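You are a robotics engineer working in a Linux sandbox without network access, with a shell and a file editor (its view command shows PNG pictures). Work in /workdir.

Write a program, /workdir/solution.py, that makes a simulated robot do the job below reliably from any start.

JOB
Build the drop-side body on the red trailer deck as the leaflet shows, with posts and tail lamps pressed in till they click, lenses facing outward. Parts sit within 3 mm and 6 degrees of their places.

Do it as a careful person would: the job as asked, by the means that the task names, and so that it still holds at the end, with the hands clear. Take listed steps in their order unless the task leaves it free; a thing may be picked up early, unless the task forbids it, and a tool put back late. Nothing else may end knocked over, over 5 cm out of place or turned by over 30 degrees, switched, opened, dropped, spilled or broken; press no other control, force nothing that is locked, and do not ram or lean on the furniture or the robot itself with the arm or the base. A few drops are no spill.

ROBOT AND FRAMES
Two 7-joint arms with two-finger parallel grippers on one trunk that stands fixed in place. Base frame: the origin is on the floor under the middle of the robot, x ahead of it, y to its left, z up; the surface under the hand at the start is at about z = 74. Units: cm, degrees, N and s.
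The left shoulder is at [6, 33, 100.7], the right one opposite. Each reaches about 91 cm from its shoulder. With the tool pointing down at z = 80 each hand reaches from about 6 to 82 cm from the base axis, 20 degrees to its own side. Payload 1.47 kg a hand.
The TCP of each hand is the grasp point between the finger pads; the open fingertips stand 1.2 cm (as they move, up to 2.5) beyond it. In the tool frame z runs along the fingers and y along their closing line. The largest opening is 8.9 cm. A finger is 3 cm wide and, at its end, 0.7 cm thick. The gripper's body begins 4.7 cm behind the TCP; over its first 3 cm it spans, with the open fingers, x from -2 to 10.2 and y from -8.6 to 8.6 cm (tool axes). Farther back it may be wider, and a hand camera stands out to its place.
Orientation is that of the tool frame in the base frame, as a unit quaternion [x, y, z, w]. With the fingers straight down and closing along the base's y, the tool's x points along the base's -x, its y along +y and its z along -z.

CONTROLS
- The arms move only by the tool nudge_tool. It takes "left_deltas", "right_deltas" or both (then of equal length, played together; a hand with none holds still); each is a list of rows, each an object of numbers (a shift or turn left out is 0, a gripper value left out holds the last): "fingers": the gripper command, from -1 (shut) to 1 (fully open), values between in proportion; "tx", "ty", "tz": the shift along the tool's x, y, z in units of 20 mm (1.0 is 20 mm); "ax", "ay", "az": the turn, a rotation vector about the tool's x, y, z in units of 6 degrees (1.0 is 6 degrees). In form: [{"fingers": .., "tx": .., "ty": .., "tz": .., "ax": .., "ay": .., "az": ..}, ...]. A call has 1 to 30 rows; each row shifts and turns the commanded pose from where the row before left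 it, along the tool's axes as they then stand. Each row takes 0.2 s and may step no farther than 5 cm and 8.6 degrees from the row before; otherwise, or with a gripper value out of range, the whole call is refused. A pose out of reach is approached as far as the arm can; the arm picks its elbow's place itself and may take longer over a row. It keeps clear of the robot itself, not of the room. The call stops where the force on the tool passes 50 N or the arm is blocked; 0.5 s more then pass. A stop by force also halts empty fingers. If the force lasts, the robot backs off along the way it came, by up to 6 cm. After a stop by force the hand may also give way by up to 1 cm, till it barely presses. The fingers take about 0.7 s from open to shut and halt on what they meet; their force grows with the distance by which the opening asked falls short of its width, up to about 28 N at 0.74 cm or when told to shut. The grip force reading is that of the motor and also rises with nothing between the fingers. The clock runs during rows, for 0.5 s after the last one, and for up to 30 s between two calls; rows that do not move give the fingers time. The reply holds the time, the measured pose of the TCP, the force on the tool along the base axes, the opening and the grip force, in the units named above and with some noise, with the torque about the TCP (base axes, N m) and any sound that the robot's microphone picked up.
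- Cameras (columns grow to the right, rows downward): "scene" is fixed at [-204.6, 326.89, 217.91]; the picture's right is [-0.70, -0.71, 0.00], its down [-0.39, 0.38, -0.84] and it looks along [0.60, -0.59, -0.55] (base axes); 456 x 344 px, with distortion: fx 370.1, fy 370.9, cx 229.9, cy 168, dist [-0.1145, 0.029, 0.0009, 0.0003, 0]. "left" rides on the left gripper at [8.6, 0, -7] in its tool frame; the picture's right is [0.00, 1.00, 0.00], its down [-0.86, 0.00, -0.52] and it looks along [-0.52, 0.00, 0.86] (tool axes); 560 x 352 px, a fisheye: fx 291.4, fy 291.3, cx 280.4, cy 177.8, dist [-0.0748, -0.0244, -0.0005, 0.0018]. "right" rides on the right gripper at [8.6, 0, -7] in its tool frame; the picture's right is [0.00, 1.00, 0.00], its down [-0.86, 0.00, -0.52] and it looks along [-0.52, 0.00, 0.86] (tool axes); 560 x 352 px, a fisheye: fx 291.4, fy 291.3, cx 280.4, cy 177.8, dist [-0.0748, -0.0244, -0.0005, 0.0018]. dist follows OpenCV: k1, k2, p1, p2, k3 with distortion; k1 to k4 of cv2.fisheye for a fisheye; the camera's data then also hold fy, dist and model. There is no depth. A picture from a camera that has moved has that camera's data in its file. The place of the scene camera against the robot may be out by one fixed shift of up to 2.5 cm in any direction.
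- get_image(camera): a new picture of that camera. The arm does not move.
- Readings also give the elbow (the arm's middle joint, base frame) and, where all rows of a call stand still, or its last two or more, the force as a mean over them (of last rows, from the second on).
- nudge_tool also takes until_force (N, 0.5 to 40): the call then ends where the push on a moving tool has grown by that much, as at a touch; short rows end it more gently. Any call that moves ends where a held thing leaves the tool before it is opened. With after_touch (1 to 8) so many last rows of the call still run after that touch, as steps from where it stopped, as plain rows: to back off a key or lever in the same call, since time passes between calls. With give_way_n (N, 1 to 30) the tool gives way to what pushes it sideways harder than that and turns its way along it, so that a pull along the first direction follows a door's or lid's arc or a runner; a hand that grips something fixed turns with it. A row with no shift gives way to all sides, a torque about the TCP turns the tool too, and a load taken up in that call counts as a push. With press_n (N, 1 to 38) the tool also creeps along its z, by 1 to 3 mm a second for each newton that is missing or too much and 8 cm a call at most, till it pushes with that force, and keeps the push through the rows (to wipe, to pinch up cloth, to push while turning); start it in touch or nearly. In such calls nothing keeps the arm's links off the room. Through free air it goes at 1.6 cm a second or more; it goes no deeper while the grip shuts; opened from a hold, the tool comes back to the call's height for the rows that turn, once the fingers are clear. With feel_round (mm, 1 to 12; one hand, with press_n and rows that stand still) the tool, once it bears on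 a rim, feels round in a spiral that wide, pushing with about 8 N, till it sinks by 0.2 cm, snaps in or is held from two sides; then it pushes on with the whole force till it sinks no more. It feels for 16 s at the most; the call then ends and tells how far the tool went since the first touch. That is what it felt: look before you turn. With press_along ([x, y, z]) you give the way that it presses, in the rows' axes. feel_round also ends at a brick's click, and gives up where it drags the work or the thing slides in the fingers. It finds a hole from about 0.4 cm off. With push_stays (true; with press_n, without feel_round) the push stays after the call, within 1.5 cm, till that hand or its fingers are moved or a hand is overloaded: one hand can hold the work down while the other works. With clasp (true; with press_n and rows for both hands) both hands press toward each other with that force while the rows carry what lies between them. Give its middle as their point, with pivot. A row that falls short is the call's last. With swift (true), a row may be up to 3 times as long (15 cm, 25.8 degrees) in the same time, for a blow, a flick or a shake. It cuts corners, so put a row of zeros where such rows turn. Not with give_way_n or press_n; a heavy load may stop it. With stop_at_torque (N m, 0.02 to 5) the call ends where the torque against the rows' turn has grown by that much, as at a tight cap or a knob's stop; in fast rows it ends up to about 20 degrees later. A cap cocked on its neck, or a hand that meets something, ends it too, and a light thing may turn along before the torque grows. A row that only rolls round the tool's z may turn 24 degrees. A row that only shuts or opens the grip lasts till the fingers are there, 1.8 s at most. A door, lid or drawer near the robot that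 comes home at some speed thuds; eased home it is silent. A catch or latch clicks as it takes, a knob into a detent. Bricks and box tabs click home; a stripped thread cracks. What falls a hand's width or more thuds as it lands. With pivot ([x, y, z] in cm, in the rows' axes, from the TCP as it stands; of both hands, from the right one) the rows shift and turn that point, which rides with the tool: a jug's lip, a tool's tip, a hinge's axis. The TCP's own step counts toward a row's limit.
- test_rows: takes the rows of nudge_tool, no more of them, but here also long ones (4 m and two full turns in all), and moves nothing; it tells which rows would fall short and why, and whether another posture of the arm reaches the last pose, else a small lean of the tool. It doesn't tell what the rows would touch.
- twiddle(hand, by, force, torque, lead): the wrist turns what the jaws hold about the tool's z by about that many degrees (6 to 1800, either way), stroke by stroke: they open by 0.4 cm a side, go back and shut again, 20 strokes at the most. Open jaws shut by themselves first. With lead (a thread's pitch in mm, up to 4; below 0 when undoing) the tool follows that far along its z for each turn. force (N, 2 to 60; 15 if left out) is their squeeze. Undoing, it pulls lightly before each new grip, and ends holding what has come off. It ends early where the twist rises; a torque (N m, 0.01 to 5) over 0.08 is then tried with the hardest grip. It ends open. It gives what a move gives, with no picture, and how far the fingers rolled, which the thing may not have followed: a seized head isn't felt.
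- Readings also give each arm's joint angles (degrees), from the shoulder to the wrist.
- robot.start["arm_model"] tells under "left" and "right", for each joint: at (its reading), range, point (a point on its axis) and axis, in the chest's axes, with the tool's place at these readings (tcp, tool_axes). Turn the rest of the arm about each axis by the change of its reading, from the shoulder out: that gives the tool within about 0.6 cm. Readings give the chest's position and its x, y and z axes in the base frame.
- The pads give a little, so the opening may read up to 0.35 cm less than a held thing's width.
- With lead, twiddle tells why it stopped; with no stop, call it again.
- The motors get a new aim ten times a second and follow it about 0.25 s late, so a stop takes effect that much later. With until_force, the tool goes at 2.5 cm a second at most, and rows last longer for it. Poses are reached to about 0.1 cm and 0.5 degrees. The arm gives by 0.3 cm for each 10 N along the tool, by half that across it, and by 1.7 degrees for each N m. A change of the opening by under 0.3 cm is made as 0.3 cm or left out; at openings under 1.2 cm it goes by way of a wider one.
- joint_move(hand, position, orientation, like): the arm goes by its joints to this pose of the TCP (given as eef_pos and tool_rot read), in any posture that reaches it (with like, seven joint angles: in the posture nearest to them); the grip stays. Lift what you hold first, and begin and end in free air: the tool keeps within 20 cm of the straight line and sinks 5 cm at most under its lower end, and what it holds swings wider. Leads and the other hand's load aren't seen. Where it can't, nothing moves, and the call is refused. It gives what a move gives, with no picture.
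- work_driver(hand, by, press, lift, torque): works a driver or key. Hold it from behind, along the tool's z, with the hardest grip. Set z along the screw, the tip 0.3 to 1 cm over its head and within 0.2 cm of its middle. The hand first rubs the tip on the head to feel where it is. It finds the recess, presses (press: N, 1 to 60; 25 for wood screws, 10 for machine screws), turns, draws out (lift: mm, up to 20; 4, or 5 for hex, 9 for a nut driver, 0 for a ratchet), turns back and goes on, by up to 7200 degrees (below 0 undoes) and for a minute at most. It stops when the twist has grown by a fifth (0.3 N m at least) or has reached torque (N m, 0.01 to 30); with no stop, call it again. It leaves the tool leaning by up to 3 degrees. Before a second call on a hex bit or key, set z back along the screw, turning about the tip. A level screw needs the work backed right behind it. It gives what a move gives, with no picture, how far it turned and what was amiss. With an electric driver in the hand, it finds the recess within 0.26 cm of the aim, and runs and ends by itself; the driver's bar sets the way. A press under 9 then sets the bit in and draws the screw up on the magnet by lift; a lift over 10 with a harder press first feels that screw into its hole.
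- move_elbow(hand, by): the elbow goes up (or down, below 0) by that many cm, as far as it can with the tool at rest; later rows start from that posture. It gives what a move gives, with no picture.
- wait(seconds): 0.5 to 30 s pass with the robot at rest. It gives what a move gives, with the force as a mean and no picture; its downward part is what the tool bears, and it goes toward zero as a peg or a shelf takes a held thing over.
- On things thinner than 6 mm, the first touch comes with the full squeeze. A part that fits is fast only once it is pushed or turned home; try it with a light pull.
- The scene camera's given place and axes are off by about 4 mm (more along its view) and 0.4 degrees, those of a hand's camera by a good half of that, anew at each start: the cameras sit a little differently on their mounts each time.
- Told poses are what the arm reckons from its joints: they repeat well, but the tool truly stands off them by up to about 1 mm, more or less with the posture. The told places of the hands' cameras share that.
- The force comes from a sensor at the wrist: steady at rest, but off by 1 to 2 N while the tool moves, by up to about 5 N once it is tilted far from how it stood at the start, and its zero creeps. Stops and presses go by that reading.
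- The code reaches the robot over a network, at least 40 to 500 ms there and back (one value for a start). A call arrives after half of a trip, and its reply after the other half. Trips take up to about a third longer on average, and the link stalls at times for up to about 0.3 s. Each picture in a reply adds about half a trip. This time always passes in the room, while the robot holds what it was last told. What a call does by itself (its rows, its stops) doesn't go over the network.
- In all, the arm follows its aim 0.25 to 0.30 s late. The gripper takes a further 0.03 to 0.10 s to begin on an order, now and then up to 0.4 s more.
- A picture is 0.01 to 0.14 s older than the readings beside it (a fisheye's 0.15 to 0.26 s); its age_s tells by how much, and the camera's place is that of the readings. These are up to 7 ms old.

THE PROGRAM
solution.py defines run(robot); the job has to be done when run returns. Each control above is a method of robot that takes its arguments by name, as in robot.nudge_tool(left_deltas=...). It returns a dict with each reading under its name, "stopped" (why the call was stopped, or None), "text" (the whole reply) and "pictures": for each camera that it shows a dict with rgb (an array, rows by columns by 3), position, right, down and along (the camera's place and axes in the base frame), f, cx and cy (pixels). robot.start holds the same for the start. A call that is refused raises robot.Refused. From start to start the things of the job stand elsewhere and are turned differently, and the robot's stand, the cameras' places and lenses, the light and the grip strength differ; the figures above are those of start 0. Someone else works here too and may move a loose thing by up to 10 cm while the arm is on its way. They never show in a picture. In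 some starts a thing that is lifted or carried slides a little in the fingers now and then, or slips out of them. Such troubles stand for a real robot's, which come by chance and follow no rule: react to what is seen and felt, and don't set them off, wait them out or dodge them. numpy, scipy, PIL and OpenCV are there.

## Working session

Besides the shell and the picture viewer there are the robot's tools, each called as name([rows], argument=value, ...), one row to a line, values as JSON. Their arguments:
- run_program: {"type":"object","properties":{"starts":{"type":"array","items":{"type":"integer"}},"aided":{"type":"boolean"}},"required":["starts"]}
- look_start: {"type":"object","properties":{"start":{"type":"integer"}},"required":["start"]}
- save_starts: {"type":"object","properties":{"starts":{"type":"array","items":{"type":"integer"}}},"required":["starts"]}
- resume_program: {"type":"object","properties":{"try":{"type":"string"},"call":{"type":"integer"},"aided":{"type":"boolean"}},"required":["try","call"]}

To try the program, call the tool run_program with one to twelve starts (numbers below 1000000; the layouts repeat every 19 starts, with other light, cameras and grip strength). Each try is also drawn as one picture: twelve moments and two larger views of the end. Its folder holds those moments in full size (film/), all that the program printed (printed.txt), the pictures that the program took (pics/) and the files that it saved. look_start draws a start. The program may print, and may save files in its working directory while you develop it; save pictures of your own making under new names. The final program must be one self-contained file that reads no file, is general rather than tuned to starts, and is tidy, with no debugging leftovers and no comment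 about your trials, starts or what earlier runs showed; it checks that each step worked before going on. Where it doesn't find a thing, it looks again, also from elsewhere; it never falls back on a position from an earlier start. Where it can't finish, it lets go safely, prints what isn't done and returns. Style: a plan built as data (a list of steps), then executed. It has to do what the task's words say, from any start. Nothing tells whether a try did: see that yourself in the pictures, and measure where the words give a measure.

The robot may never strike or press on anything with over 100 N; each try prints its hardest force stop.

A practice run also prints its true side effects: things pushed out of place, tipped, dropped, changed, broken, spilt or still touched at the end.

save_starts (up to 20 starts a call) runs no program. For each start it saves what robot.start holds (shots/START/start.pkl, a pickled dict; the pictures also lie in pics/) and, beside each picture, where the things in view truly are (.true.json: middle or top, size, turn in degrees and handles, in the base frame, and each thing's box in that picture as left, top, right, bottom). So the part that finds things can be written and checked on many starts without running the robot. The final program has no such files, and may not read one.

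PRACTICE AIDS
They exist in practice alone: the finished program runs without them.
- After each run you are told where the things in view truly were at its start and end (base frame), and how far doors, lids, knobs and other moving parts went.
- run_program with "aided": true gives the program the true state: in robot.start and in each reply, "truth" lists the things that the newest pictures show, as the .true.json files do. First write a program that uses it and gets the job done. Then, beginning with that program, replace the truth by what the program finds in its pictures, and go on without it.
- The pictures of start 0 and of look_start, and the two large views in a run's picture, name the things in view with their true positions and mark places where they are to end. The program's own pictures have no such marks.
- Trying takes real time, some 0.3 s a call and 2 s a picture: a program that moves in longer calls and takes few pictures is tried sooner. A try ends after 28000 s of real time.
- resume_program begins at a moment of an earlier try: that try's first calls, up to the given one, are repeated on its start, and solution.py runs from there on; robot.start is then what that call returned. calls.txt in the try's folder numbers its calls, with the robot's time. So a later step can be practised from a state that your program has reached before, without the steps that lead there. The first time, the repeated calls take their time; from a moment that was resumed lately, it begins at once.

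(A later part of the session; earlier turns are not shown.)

View /workdir/v/a.png

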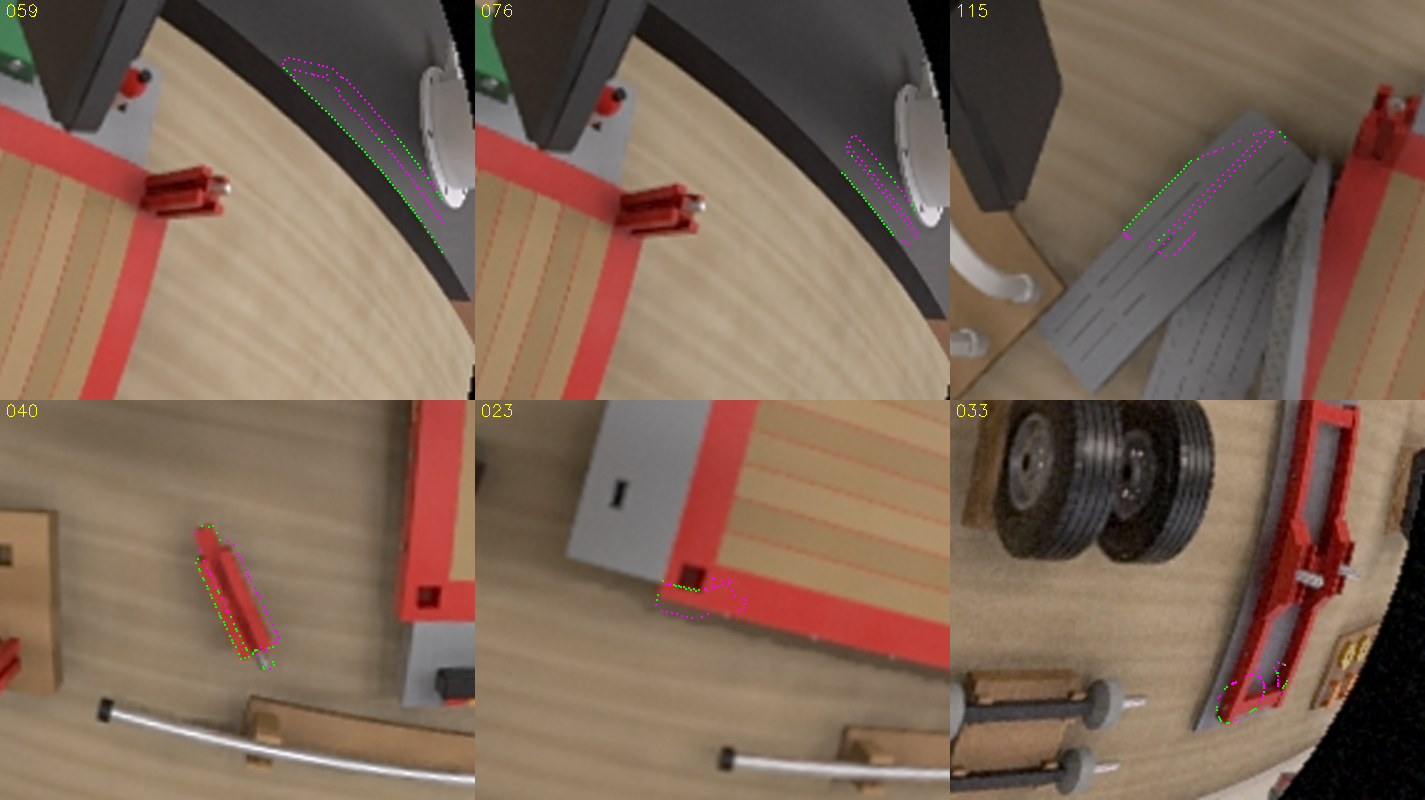

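```bash
cd /workdir && wc -l src/*.py && cat build.sh && cat src/10_geometry.py src/20_shapes.py src/25_kinds.py
```

```text
   271 src/10_geometry.py
   143 src/20_shapes.py
   179 src/25_kinds.py
   253 src/30_vision.py
   254 src/35_search.py
    46 src/37_calibration.py
   174 src/40_arms.py
    77 src/50_bench.py
   196 src/60_routes.py
    63 src/62_travel.py
   212 src/65_scout.py
   251 src/70_builder.py
  2119 total
#!/bin/bash
# build.sh [extra dev files...]
cd /workdir; cat src/*.py "$@" > solution.py; python -m py_compile solution.py && wc -l solution.py
"""Builds the drop-side body on the trailer deck, step by step as the leaflet shows.

Lengths are in cm, angles in degrees, forces in N.  A pose is a 4 x 4 matrix.
"""
import heapq
import itertools
from collections import defaultdict
from contextlib import suppress
from dataclasses import dataclass, replace
from functools import cached_property, lru_cache, partial

import cv2
import numpy as np
from scipy.spatial.transform import Rotation

HANDS = ("left", "right")
TABLE_Z = 74.0
UP = np.array([0.0, 0.0, 1.0])


# ---------------------------------------------------------------- poses

def pose(position=(0, 0, 0), rotation=None):
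    T = np.eye(4)
    T[:3, 3] = position
    if rotation is not None:
        T[:3, :3] = rotation
    return T


def shift(x=0.0, y=0.0, z=0.0):
    return pose((x, y, z))


def rotation_of(vector):
    """The rotation matrix of a rotation vector in degrees."""
    return cv2.Rodrigues(np.radians(np.asarray(vector, float)))[0]


def vector_of(rotation):
    """The rotation vector, in degrees, of a rotation matrix or a pose."""
    return Rotation.from_matrix(rotation[:3, :3]).as_rotvec(degrees=True)


def turn(x=0.0, y=0.0, z=0.0):
    return pose(rotation=rotation_of((x, y, z)))


def twist(six):
    return pose(six[:3], rotation_of(six[3:]))


def six_of(T):
    return np.r_[T[:3, 3], vector_of(T)]


def inverse(T):
    return np.linalg.inv(T)


def carry(T, points):
    return np.asarray(points, float) @ T[:3, :3].T + T[:3, 3]


def moved(T, by):
    """The pose T shifted along the base axes."""
    return pose(by) @ T


def unit(v):
    return v / (np.linalg.norm(v, axis=-1, keepdims=True) + 1e-12)


def distance(A, B):
    return float(np.linalg.norm(A[:3, 3] - B[:3, 3]))


def angle_between(A, B):
    cosine = (np.trace(A[:3, :3].T @ B[:3, :3]) - 1) / 2
    return float(np.degrees(np.arccos(np.clip(cosine, -1, 1))))


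def heading(T):
    return float(np.degrees(np.arctan2(T[1, 0], T[0, 0])))


def between(A, B, share):
    """The pose a share of the way from A to B."""
    rotation = A[:3, :3] @ rotation_of(share * vector_of(A[:3, :3].T @ B[:3, :3]))
    return pose(A[:3, 3] + share * (B[:3, 3] - A[:3, 3]), rotation)


# ---------------------------------------------------------------- solids

(WOOD, BROWN, RED, AMBER, YELLOW, GREEN, BLUE, GREY, WHITE, BLACK, HOLE, STEEL, ANY) = range(13)


def block(colour, x, y, z, frame=None):
    """A box between the given bounds; a single number stands for minus and plus that much."""
    bounds = np.array([(-b, b) if np.isscalar(b) else b for b in (x, y, z)], float)
    centre = pose(bounds.mean(axis=1))
    return (centre if frame is None else frame @ centre), np.ptp(bounds, axis=1) / 2, colour, False


def rod(colour, radius, z, frame=None):
    """A cylinder along the z axis of its frame."""
    return block(colour, radius, radius, z, frame)[:3] + (True,)


class Solids:
    """A set of boxes and cylinders, each with a frame, half sizes and a colour."""

    def __init__(self, frames, halves, colours, rounds):
        self.frames, self.halves, self.colours, self.rounds = frames, halves, colours, rounds

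    @classmethod
    def of(cls, pieces):
        return cls(*(np.array(column) for column in zip(*pieces)))

    @classmethod
    def join(cls, sets):
        columns = ("frames", "halves", "colours", "rounds")
        return cls(*(np.concatenate([getattr(s, c) for s in sets]) for c in columns))

    def at(self, T):
        return Solids(T @ self.frames, self.halves, self.colours, self.rounds)

    def subset(self, which):
        return Solids(self.frames[which], self.halves[which], self.colours[which], self.rounds[which])

    def gaps(self, points):
        """The signed distance of each point from each solid."""
        local = np.abs((points[None] - self.frames[:, None, :3, 3]) @ self.frames[:, :3, :3])
        if self.rounds.any():
            local[self.rounds, :, 0] = np.hypot(local[self.rounds, :, 0], local[self.rounds, :, 1])
            local[self.rounds, :, 1] = -1e3
        over = local - self.halves[:, None]
        outside = np.maximum(over, 0)
        return np.sqrt(np.einsum("ijk,ijk->ij", outside, outside)) + np.minimum(over.max(axis=2), 0)

    def meet(self, points, margin):
        """Whether any of the points comes nearer than the margin to any of the solids."""
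        extents = np.einsum("nij,nj->ni", np.abs(self.frames[:, :3, :3]), self.halves) + margin
        lows, highs = self.frames[:, :3, 3] - extents, self.frames[:, :3, 3] + extents
        near = ((highs > points.min(axis=0)) & (lows < points.max(axis=0))).all(axis=1)
        if not near.any():
            return False
        points = points[((points > lows[near].min(axis=0)) & (points < highs[near].max(axis=0))).all(axis=1)]
        return bool(len(points)) and bool((self.subset(near).gaps(points) < margin).any())

    def cast(self, origin, rays):
        """For each unit ray from the origin: the range, colour and normal of what it meets first."""
        offset = self.frames[:, :3, 3] - origin
        radius = np.linalg.norm(self.halves, axis=1)
        along = rays @ offset.T
        ray, solid = np.nonzero(((offset ** 2).sum(axis=1) - along ** 2 < radius ** 2) & (along > -radius))
        axes, half, is_round = self.frames[solid, :3, :3], self.halves[solid], self.rounds[solid]
        start = -np.einsum("nij,ni->nj", axes, offset[solid])
        way = np.einsum("nij,ni->nj", axes, rays[ray])
        way[np.abs(way) < 1e-9] = 1e-9
        enter, leave = (-np.sign(way) * half - start) / way, (np.sign(way) * half - start) / way
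        s, w = start[is_round, :2], way[is_round, :2]
        a, b = (w * w).sum(axis=1), (s * w).sum(axis=1)
        root = b * b - a * ((s * s).sum(axis=1) - half[is_round, 0] ** 2)
        spread = np.where(root > 0, np.sqrt(np.abs(root)), -1.0)
        enter[is_round, :2], leave[is_round, :2] = ((-b - spread) / a)[:, None], ((-b + spread) / a)[:, None]
        near = enter.max(axis=1)
        hits = np.nonzero((near < leave.min(axis=1)) & (near > 0))[0]
        hits = hits[np.argsort(-near[hits])]
        face = enter[hits].argmax(axis=1)
        normal = -np.sign(way[hits]) * np.eye(3)[face]
        curved = is_round[hits] & (face < 2)
        normal[curved] = unit((start[hits] + near[hits, None] * way[hits])[curved] * (1, 1, 0))
        ranges, colours, normals = np.full(len(rays), 1e4), np.full(len(rays), ANY), np.zeros((len(rays), 3))
        ranges[ray[hits]] = near[hits]
        colours[ray[hits]] = self.colours[solid[hits]]
        normals[ray[hits]] = np.einsum("nij,nj->ni", axes[hits], normal)
        return ranges, colours, normals


@dataclass
class Body:
    """Solids with points on their edges, to test for clearance."""
    solids: Solids
    points: np.ndarray

    @classmethod
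    def join(cls, bodies):
        return cls(Solids.join([body.solids for body in bodies]), np.vstack([body.points for body in bodies]))

    def at(self, T):
        return Body(self.solids.at(T), carry(T, self.points))

    def touches(self, other, margin=0.0):
        return other.solids.meet(self.points, margin) or self.solids.meet(other.points, margin)


def spaced(half, step):
    """The middles of equal pieces, about a step long, of the span from -half to half."""
    count = max(1, int(round(2 * half / step)))
    return (np.arange(count) + 0.5) * 2 * half / count - half


def sample_box(half, step):
    """Rows of point, direction and 0 for the edges; rows of point, normal and area for the faces."""
    edges, faces = [], []
    for a, b, c in ((0, 1, 2), (1, 2, 0), (2, 0, 1)):
        for along, sb, sc in itertools.product(spaced(half[a], step), (-1, 1), (-1, 1)):
            row = np.zeros(7)
            row[[a, b, c, 3 + a]] = along, sb * half[b], sc * half[c], 1
            edges.append(row)
        us, vs = spaced(half[b], 2.5 * step), spaced(half[c], 2.5 * step)
        area = 4 * half[b] * half[c] / (len(us) * len(vs))
        for side, u, v in itertools.product((-1, 1), us, vs):
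            row = np.zeros(7)
            row[[a, b, c, 3 + a, 6]] = side * half[a], u, v, side, area
            faces.append(row)
    return np.array(edges), np.array(faces)


def sample_rod(half, step):
    """As for a box, with -1 for the rims.  Points on the axis, with the radius, stand for the outline."""
    radius, length = half[0], half[2]
    edges = [(0, 0, z, 0, 0, 1, radius) for z in spaced(length, step)]
    edges += [(radius * np.cos(a), radius * np.sin(a), z, -np.sin(a), np.cos(a), 0, -1)
              for a in spaced(np.pi, min(step / radius, 0.6)) for z in (-length, length)]
    heights, around = spaced(length, 2.5 * step), spaced(np.pi, 0.8)
    area = 4 * np.pi * radius * length / (len(heights) * len(around))
    faces = [(radius * np.cos(a), radius * np.sin(a), z, np.cos(a), np.sin(a), 0, area)
             for a in around for z in heights]
    faces += [(ring * np.cos(a), ring * np.sin(a), z, 0, 0, np.sign(z), np.pi * radius ** 2 / len(around) / 2)
              for ring in (0.45 * radius, 0.87 * radius) for a in around for z in (-length, length)]
    return np.array(edges, float), np.array(faces, float)


def carry_samples(T, rows):
    return np.c_[carry(T, rows[:, :3]), rows[:, 3:6] @ T[:3, :3].T, rows[:, 6:]]


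class Shape:
    """The model of one thing: its solids, and points sampled along their edges and over their faces."""

    def __init__(self, solids, edges, faces):
        self.solids, self.edges, self.faces = solids, edges, faces
        self.edge_points, self.edge_ways, (self.edge_radii, self.edge_steps) = edges[:, :3], edges[:, 3:6], edges[:, 6:].T
        self.face_points, self.face_normals = faces[:, :3], faces[:, 3:6]
        self.face_areas, self.face_colours = faces[:, 6], faces[:, 7].astype(int)
        self.centre = (self.face_points.min(axis=0) + self.face_points.max(axis=0)) / 2

    @classmethod
    def of(cls, pieces, step):
        solids, edges, faces = Solids.of(pieces), [], []
        for frame, half, colour, is_round in pieces:
            edge, face = (carry_samples(frame, rows) for rows in (sample_rod if is_round else sample_box)(half, step))
            edges.append(np.c_[edge, np.full(len(edge), step)])
            faces.append(np.c_[face, np.full(len(face), colour)])
        edges, faces = np.vstack(edges), np.vstack(faces)
        return cls(solids, edges[(solids.gaps(edges[:, :3]).min(axis=0) > -0.01) | (edges[:, 6] > 0)],
                   faces[solids.gaps(faces[:, :3] + 0.004 * faces[:, 3:6]).min(axis=0) > 0])

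    @classmethod
    def group(cls, members):
        """One shape of several, each given with its pose."""
        return cls(Solids.join([shape.solids.at(T) for shape, T in members]),
                   np.vstack([carry_samples(T, shape.edges) for shape, T in members]),
                   np.vstack([carry_samples(T, shape.faces) for shape, T in members]))

    @cached_property
    def body(self):
        cells = np.unique(np.floor(self.edge_points / 0.45), axis=0, return_index=True)[1]
        return Body(self.solids, self.edge_points[cells])


# ---------------------------------------------------------------- the shapes of the kit

# The deck's frame lies in the middle of its top, with x toward the tail lamps.  Every part's frame
# lies where the part bears when it is fitted, with z up.  A holder's frame lies on the table.
DECK_HEIGHT = 4.6
POST_HEIGHT = 5.2
POCKET_DEPTH = 0.82
CRADLE_HEIGHT = 6.92
POST_HOLES = [(x, y) for x in (-16, 0, 16) for y in (-8, 8)]
LAMP_SLOTS = [(19.8, -5.5), (19.8, 5.5)]
ALONG_X = turn(y=90)
BOTH_SIDES = (np.eye(4), turn(z=180))


def ledge_pieces():
    """The front ledge with its two pockets, and the rear one with its two slots."""
    rims = [((-22.18, -21.45), 7.0), ((-18.45, -17.05), 7.0), ((-21.45, -18.45), (-7.0, -5.32)),
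            ((-21.45, -18.45), (0.52, 3.75)), ((-21.45, -18.45), (5.3, 7.0)),
            ((-21.45, -20.75), (3.75, 5.3)), ((-19.2, -18.45), (3.75, 5.3))]
    return ([block(GREY, x, y, (-POCKET_DEPTH, 0)) for x, y in rims]
            + [block(GREY, (-22.18, -17.05), 7.0, (-1.75, -POCKET_DEPTH)), block(GREY, (17.05, 21.18), 8.5, (-1.75, 0))]
            + [block(HOLE, 0.24, 0.55, (0, 0.012), shift(x, y)) for x, y in LAMP_SLOTS])


def deck_shape():
    return Shape.of([block(RED, 17.05, 9.08, (-1.75, 0)), block(WOOD, 15.2, 7.19, (0, 0.012)),
                     block(ANY, 16.0, 6.0, (-DECK_HEIGHT, -1.75))] + ledge_pieces()
                    + [block(HOLE, 0.49, 0.49, (0, 0.012), shift(x, y)) for x, y in POST_HOLES], 0.2)


def post_shape():
    ribs = [block(RED, 0.27, 0.27, (0, POST_HEIGHT), shift(x, y)) for x in (-0.53, 0.53) for y in (-0.53, 0.53)]
    return Shape.of(ribs + [block(RED, 0.38, 0.38, (0, POST_HEIGHT)), block(RED, 0.42, 0.42, (-1.1, 0)),
                            block(RED, 0.33, 0.33, (-1.3, -1.1)), rod(STEEL, 0.25, (POST_HEIGHT, 6.2))], 0.12)


def panel_shape(colour, crest=False, stripes=False):
    pieces = [block(colour, 6.9, 0.3, (0, 4.6)), block(colour, 7.55, 0.2, (0, 4.6))]
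    if crest:
        pieces.append(block(colour, 5.45, 0.23, (4.6, 6.8)))
        pieces += [block(colour, (-0.7, 0), 0.23, 1.3, side @ shift(6.2, 0, 5.7) @ turn(y=-34.3)) for side in BOTH_SIDES]
    if stripes:
        pieces.append(block(ANY, 6.4, 0.31, (0.5, 4.1)))
    return Shape.of(pieces, 0.2)


def bow_shape():
    outline = [(0, 6.65), (3.0, 6.5), (5.8, 6.1), (7.0, 5.6), (7.75, 4.7), (8.0, 3.6), (8.0, 1.3)]
    pieces = []
    for side in BOTH_SIDES:
        for (x0, z0), (x1, z1) in zip(outline, outline[1:]):
            slope = np.degrees(np.arctan2(z0 - z1, x1 - x0))
            pieces.append(block(STEEL, (-0.05, np.hypot(x1 - x0, z1 - z0) + 0.05), 0.5, 0.27,
                                side @ shift(x0, 0, z0) @ turn(y=slope)))
        pieces += [rod(STEEL, 0.7, (0, 1.3), side @ shift(8.0)), block(STEEL, (0.5, 0.75), 0.5, (6.85, 8.0), side)]
    return Shape.of(pieces, 0.15)


def pole_shape():
    return Shape.of([rod(STEEL, 0.41, 17.3, ALONG_X)]
                    + [rod(BLACK, 0.56, (17.3, 17.8), side @ ALONG_X) for side in BOTH_SIDES], 0.2)


def lamp_shape():
    lenses = [block(colour, (0.5, 0.7), 0.48, (0.06, 1.56), shift(0, y))
              for colour, y in ((RED, -1.05), (AMBER, 0), (RED, 1.05))]
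    return Shape.of(lenses + [block(BLACK, 0.5, 1.7, (0, 1.62)), block(BLACK, 0.19, 0.5, (-1.02, 0))], 0.1)


def toolbox_shape():
    latches = [block(ANY, 1.44, 0.27, (1.55, 2.7), shift(0, y)) for y in (-1.6, 1.6)]
    return Shape.of([block(GREEN, 1.33, 2.75, (0, 2.5)), block(GREEN, 1.39, 2.8, (2.5, 3.05))] + latches, 0.15)


def extinguisher_shape():
    return Shape.of([rod(RED, 0.66, (0, 1.3)), rod(STEEL, 0.67, (1.3, 2.43)), rod(RED, 0.66, (2.43, 3.1)),
                     rod(RED, 0.56, (3.1, 3.4)), rod(RED, 0.4, (3.4, 3.7)), rod(BLACK, 0.28, (3.7, 4.28))], 0.1)


def comb_shape():
    teeth = [block(BROWN, 0.8, 0.2, (0.8, 2.2), shift(x, 3.3 * slot + y))
             for x in (-5.8, 5.8) for slot in np.arange(6) - 2.5 for y in (-0.54, 0.54)]
    return Shape.of([block(BROWN, 7.03, 9.7, (0, 0.8))] + teeth, 0.25)


def pole_rest_shape():
    forks = [block(BROWN, 0.6, (0.5, 1.0), (2.95, 3.9), shift(x) @ side) for x in (-10, 10) for side in BOTH_SIDES]
    return Shape.of([block(BROWN, 11.0, 1.5, (0, 0.6))] + forks
                    + [block(BROWN, 0.6, 1.0, (0.6, 2.95), shift(x)) for x in (-10, 10)], 0.25)


def board_shape(x, y, height):
    return Shape.of([block(BROWN, x, y, (0, height))], 0.25)


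def lamp_block_shape():
    return Shape.of([block(BROWN, 1.98, 3.6, (0, 1.5))]
                    + [block(HOLE, 0.57, 0.3, (1.5, 1.512), shift(0, y)) for y in (-2, 2)], 0.2)


def leaflet_shape():
    return Shape.of([block(WHITE, (0, 0.3), 21.0, (0, 29.8), shift(z=0.6) @ turn(y=29)),
                     block(ANY, (0.4, 15.0), 15.0, (0, 0.3))], 0.6)


# ---------------------------------------------------------------- the gripper

WIDE_OPEN = 8.9
HALF_FINGER = 1.5
DOWN = turn(y=180)


def fingertip(opening):
    """How far the fingertips stand beyond the TCP."""
    return float(np.interp(opening, (2.7, 4.3, 5.8, 7.4, WIDE_OPEN), (2.5, 2.35, 2.1, 1.7, 1.2)))


def finger_pieces(opening, shut_to=None):
    """The fingers with their links and the palm; with shut_to, all the room that they sweep in shutting."""
    shut_to = opening if shut_to is None else shut_to
    tip, inner, outer = fingertip(shut_to), shut_to / 2, opening / 2
    return ([block(BLACK, HALF_FINGER, (inner, outer + 0.7), (tip - 1.6, tip), side) for side in BOTH_SIDES]
            + [block(BLACK, HALF_FINGER, (inner, outer + 1.3), (tip - 4.4, tip - 1.6), side) for side in BOTH_SIDES]
            + [block(BLACK, 1.6, (inner + 0.3, outer + 2.8), (tip - 6.4, tip - 4.4), side) for side in BOTH_SIDES]
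            + [block(BLACK, 2.0, outer + 4.3, (-9.0, tip - 6.4))])


def housing_pieces():
    """The gripper's housing, its camera and the wrist."""
    return [block(ANY, 3.6, 5.4, (-17.0, -7.0)), block(ANY, (-5.9, -3.0), 1.8, (-12.0, -7.8)),
            block(ANY, (3.0, 10.9), 2.4, (-10.6, -6.3)), rod(ANY, 4.8, (-30.0, -17.0))]


@lru_cache(maxsize=None)
def hand_body(opening, shut_to=None):
    """The room that a hand needs: itself with a margin that is narrow at the fingers and wider behind them."""
    pieces = finger_pieces(opening, shut_to) + housing_pieces()
    margins = [0.1] * 4 + [0.3] * 2 + [0.6] * (len(pieces) - 6)
    shape = Shape.of([(frame, half + margin, colour, is_round)
                      for (frame, half, colour, is_round), margin in zip(pieces, margins)], 1.0)
    return Body(shape.solids, np.vstack([shape.edge_points, shape.face_points]))


# ---------------------------------------------------------------- the kinds of things, and how to hold them

LEANS = (0, -15, 15, -30, 30, -45, 45)
STEEP_LEANS = LEANS + (-60, 60)


@dataclass(eq=False)
class Grip:
    tool: np.ndarray   # the pose of the TCP in the part's frame
    width: float
    cost: float = 0.0
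    play: float = 1.6  # how much wider the fingers stand as they come and go
    hold: int = -1     # grips that differ only by a symmetry of the part share this number

    @property
    def opening(self):
        return min(WIDE_OPEN, self.width + self.play)

    def closes_at(self, opening):
        """Whether shut fingers with this reading can have the part between them."""
        return max(self.width - 0.38, 0.2) < opening < self.width + 0.4

    @cached_property
    def body(self):
        return hand_body(self.opening, self.width).at(self.tool)


def pinches(frame, width, depth, leans=LEANS, cost=0.0, play=Grip.play):
    """Grips that close along the y axis of a frame and reach down its z axis, so far past its origin."""
    grips = []
    for lean in leans:
        tip = turn(y=lean) @ shift(-HALF_FINGER * np.clip(lean / 30, -1, 1))
        lowest = tip[2, 3] - HALF_FINGER * abs(tip[2, 0])
        tool = frame @ shift(z=-depth - lowest) @ tip @ DOWN @ shift(z=-fingertip(width))
        grips += [Grip(tool @ side, width, cost + (lean / 18) ** 2, play) for side in BOTH_SIDES]
    return grips


def even_turns(count):
    return [turn(z=360 * i / count) for i in range(count)]


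@dataclass(eq=False)
class Kind:
    name: str
    shape: Shape
    colours: tuple      # the colours that give it away
    rests: tuple = ()   # how it can lie on a flat top: its turn, and the yaw after which that looks the same
    twins: tuple = (np.eye(4),)  # the turns that leave it as it is
    holds: tuple = ()   # its grips, apart from those that its twins add
    entry: float = 0.0  # how far it sinks from the first touch of its socket to its seat
    clicks: bool = False
    load: tuple = ()    # the parts that it holds at first, with their poses

    @cached_property
    def grips(self):
        grips = {}
        for number, hold in enumerate(self.holds):
            behind_fingers = hold.body.solids.subset(slice(6, None))
            if not behind_fingers.meet(self.shape.body.points, 0.0):
                for tool in (twin @ hold.tool for twin in self.twins):
                    grips.setdefault(tuple(np.round(tool, 2).ravel() + 0.0), replace(hold, tool=tool, hold=number))
        return list(grips.values())

    def twin_near(self, T, other):
        """Of the poses in which the thing looks as it does at T, the one that is turned least from another."""
        return min((T @ twin for twin in self.twins), key=lambda T: angle_between(T, other))

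    def lying(self, height):
        """Its poses at rest on a top of this height, over the origin, each with its period of yaw."""
        return [(shift(z=height - carry(T, self.shape.face_points)[:, 2].min())
                 @ pose(-carry(T, self.shape.centre) * (1, 1, 0)) @ T, period) for T, period in self.rests]


def lamp_kind():
    """A lying lamp is taken low by its ends, which leaves their upper half to the other hand."""
    front, back = shift(0.5) @ turn(y=90), shift(-0.5) @ turn(y=-90)
    holds = (pinches(shift(z=1.6), 3.4, 0.7, (0, -15, 15, -30, 30))
             + pinches(shift(z=-0.87) @ front, 3.4, 0.83, (0,), cost=1)
             + pinches(shift(z=-0.87) @ back, 3.4, 1.03, (0,), cost=1)
             + pinches(shift(z=0.8) @ front, 3.4, 0.83, STEEP_LEANS, play=1.2)
             + pinches(shift(z=0.2) @ front, 3.4, 0.83, (45, 52), cost=4)
             + pinches(shift(z=1.4) @ front, 3.4, 0.83, (-45, -52), cost=4)
             + pinches(shift(z=0.3) @ front @ turn(z=90), 2.64, 0.83, STEEP_LEANS, cost=3, play=1.2)
             + pinches(shift(z=0.8) @ back, 3.4, 1.03)
             + pinches(turn(x=180), 3.4, 0.62, (0, -30, 30), cost=2))
    rests = ((turn(y=-90), 360), (turn(y=90), 360), (turn(x=180), 360))
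    return Kind("tail lamp", lamp_shape(), (RED, AMBER, BLACK), rests, holds=holds, entry=1.02, clicks=True)


def toolbox_kind():
    holds = (pinches(shift(z=3.05) @ turn(z=90), 2.8, 1.7) + pinches(shift(z=3.05), 5.6, 1.7, cost=1)
             + pinches(shift(1.39, 0, -0.45) @ turn(y=90), 5.5, 2.0, (0,), cost=2))
    rests = ((np.eye(4), 180), (turn(y=90), 360))
    return Kind("toolbox", toolbox_shape(), (GREEN,), rests, BOTH_SIDES, holds, POCKET_DEPTH)


def extinguisher_kind():
    holds = (pinches(shift(z=3.4), 1.35, 1.9, STEEP_LEANS)
             + pinches(shift(0.65, 0, -0.3) @ turn(y=90), 1.35, 1.12, (0,), cost=2)
             + pinches(shift(0.65, 0, 1.7) @ turn(y=90), 1.35, 1.12, (0, -30, 30), cost=2))
    rests = ((np.eye(4), 1), (turn(y=90), 360))
    return Kind("fire extinguisher", extinguisher_shape(), (RED,), rests, even_turns(12), holds, POCKET_DEPTH)


def post_kind():
    holds = (pinches(shift(z=POST_HEIGHT), 1.6, 2.45)
             + pinches(shift(0.8, 0, 0.9) @ turn(y=90), 1.6, 1.35, (0,), cost=2)
             + pinches(shift(0.8, 0, 2.6) @ turn(y=90), 1.6, 1.35, (0, -30, 30), cost=2))
    return Kind("post", post_shape(), (RED,), ((turn(y=90), 360),), even_turns(4), holds, 1.3, clicks=True)


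def panel_kind(name, colour, height=4.6, thickness=0.6, **looks):
    holds = [grip for x, cost in ((0, 0), (2.5, 1), (4.5, 2.5)) for grip in
             pinches(shift(x, 0, height), thickness, 1.9, STEEP_LEANS, cost)]
    holds += [grip for x in (-3.8, 3.8) for grip in
              pinches(shift(x, 0.3, height / 2) @ turn(x=-90), height, 0.47, (0,), cost=3)]
    return Kind(name, panel_shape(colour, **looks), (colour,), ((turn(x=90), 360),), BOTH_SIDES, holds, POST_HEIGHT)


def bow_kind():
    holds = pinches(shift(z=CRADLE_HEIGHT), 1.0, 1.1) + pinches(shift(4.0, 0, 6.63), 1.0, 1.1, cost=2)
    holds += [grip for x in (-4.4, 4.4) for grip in
              pinches(shift(x, 0.5, 6.3) @ turn(y=np.sign(x) * 8) @ turn(x=-90), 0.55, 0.85, (0,), cost=3)]
    return Kind("roof bow", bow_shape(), (STEEL,), ((turn(x=90), 360),), BOTH_SIDES, holds, 1.1)


def pole_kind():
    holds = [grip for x, cost in ((3.2, 0), (6.0, 1), (12.8, 6), (15.2, 9)) for grip in
             pinches(shift(x), 0.8, 0.9, (0, -20, 20, -40, 40, 60), cost) + pinches(shift(x), 0.8, 0.35, (0,), cost + 4)]
    twins = [side @ turn(x=roll) for side in BOTH_SIDES for roll in range(0, 360, 20)]
    return Kind("ridge pole", pole_shape(), (STEEL,), ((np.eye(4), 180),), twins, holds, 1.1)


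def holder_kind(name, shape, colours, period, load=(), holds=()):
    return Kind(name, shape, colours, ((np.eye(4), period),), holds=holds, load=load)


LAMP, TOOLBOX, EXTINGUISHER = lamp_kind(), toolbox_kind(), extinguisher_kind()
POST, BOW, POLE = post_kind(), bow_kind(), pole_kind()
SIDE_PANEL = panel_kind("side panel", GREY)
TAILGATE = panel_kind("tailgate", YELLOW, stripes=True)
HEADBOARD = panel_kind("headboard", BLUE, 6.8, 0.46, crest=True)

DECK = holder_kind("deck", deck_shape(), (RED, GREY), 360)
LEDGES = Shape.of(ledge_pieces(), 0.2)
POST_BLOCK = holder_kind("post block", board_shape(7.05, 4.4, 2.0), (RED,), 180,
                         [(POST, shift(x, y, 2.0)) for x in (-4.7, 0, 4.7) for y in (-2.35, 2.35)])
COMB = holder_kind("panel comb", comb_shape(), (GREY, YELLOW, BLUE), 360,
                   [(kind, shift(0, 3.3 * (slot - 2.5), 0.8))
                    for slot, kind in enumerate([SIDE_PANEL] * 4 + [TAILGATE, HEADBOARD])],
                   [grip for x in (-5.8, 5.8) for y in (-8.25, -4.95, 8.25)
                    for grip in pinches(shift(x, y, 2.2), 1.5, 0.8, (0, -15, 15), play=0.9)])
BOW_RACK = holder_kind("bow rack", board_shape(9.15, 5.4, 1.0), (STEEL,), 180, [(BOW, shift(0, y, 1.0)) for y in (-4, 0, 4)])
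POLE_REST = holder_kind("pole rest", pole_rest_shape(), (STEEL, BROWN), 180, [(POLE, shift(z=3.4))])
LAMP_BLOCK = holder_kind("lamp block", lamp_block_shape(), (BROWN,), 180)
LEAFLET = holder_kind("leaflet", leaflet_shape(), (WHITE,), 360)


@dataclass
class Step:
    """Parts of one kind that go to these seats on the deck, in any order."""
    kind: Kind
    seats: list


PLAN = [
    Step(LAMP, [shift(x, y) for x, y in LAMP_SLOTS]),
    Step(EXTINGUISHER, [shift(-19.97, 4.53, -POCKET_DEPTH)]),
    Step(TOOLBOX, [shift(-19.95, -2.4, -POCKET_DEPTH)]),
    Step(POST, [shift(x, y) for x, y in POST_HOLES]),
    Step(SIDE_PANEL, [shift(x, y) for x in (-8, 8) for y in (-8, 8)]),
    Step(TAILGATE, [shift(16) @ turn(z=90)]),
    Step(HEADBOARD, [shift(-16) @ turn(z=90)]),
    Step(BOW, [shift(x, 0, POST_HEIGHT) @ turn(z=90) for x in (-16, 0, 16)]),
    Step(POLE, [shift(z=POST_HEIGHT + CRADLE_HEIGHT + 0.45)]),
]
```

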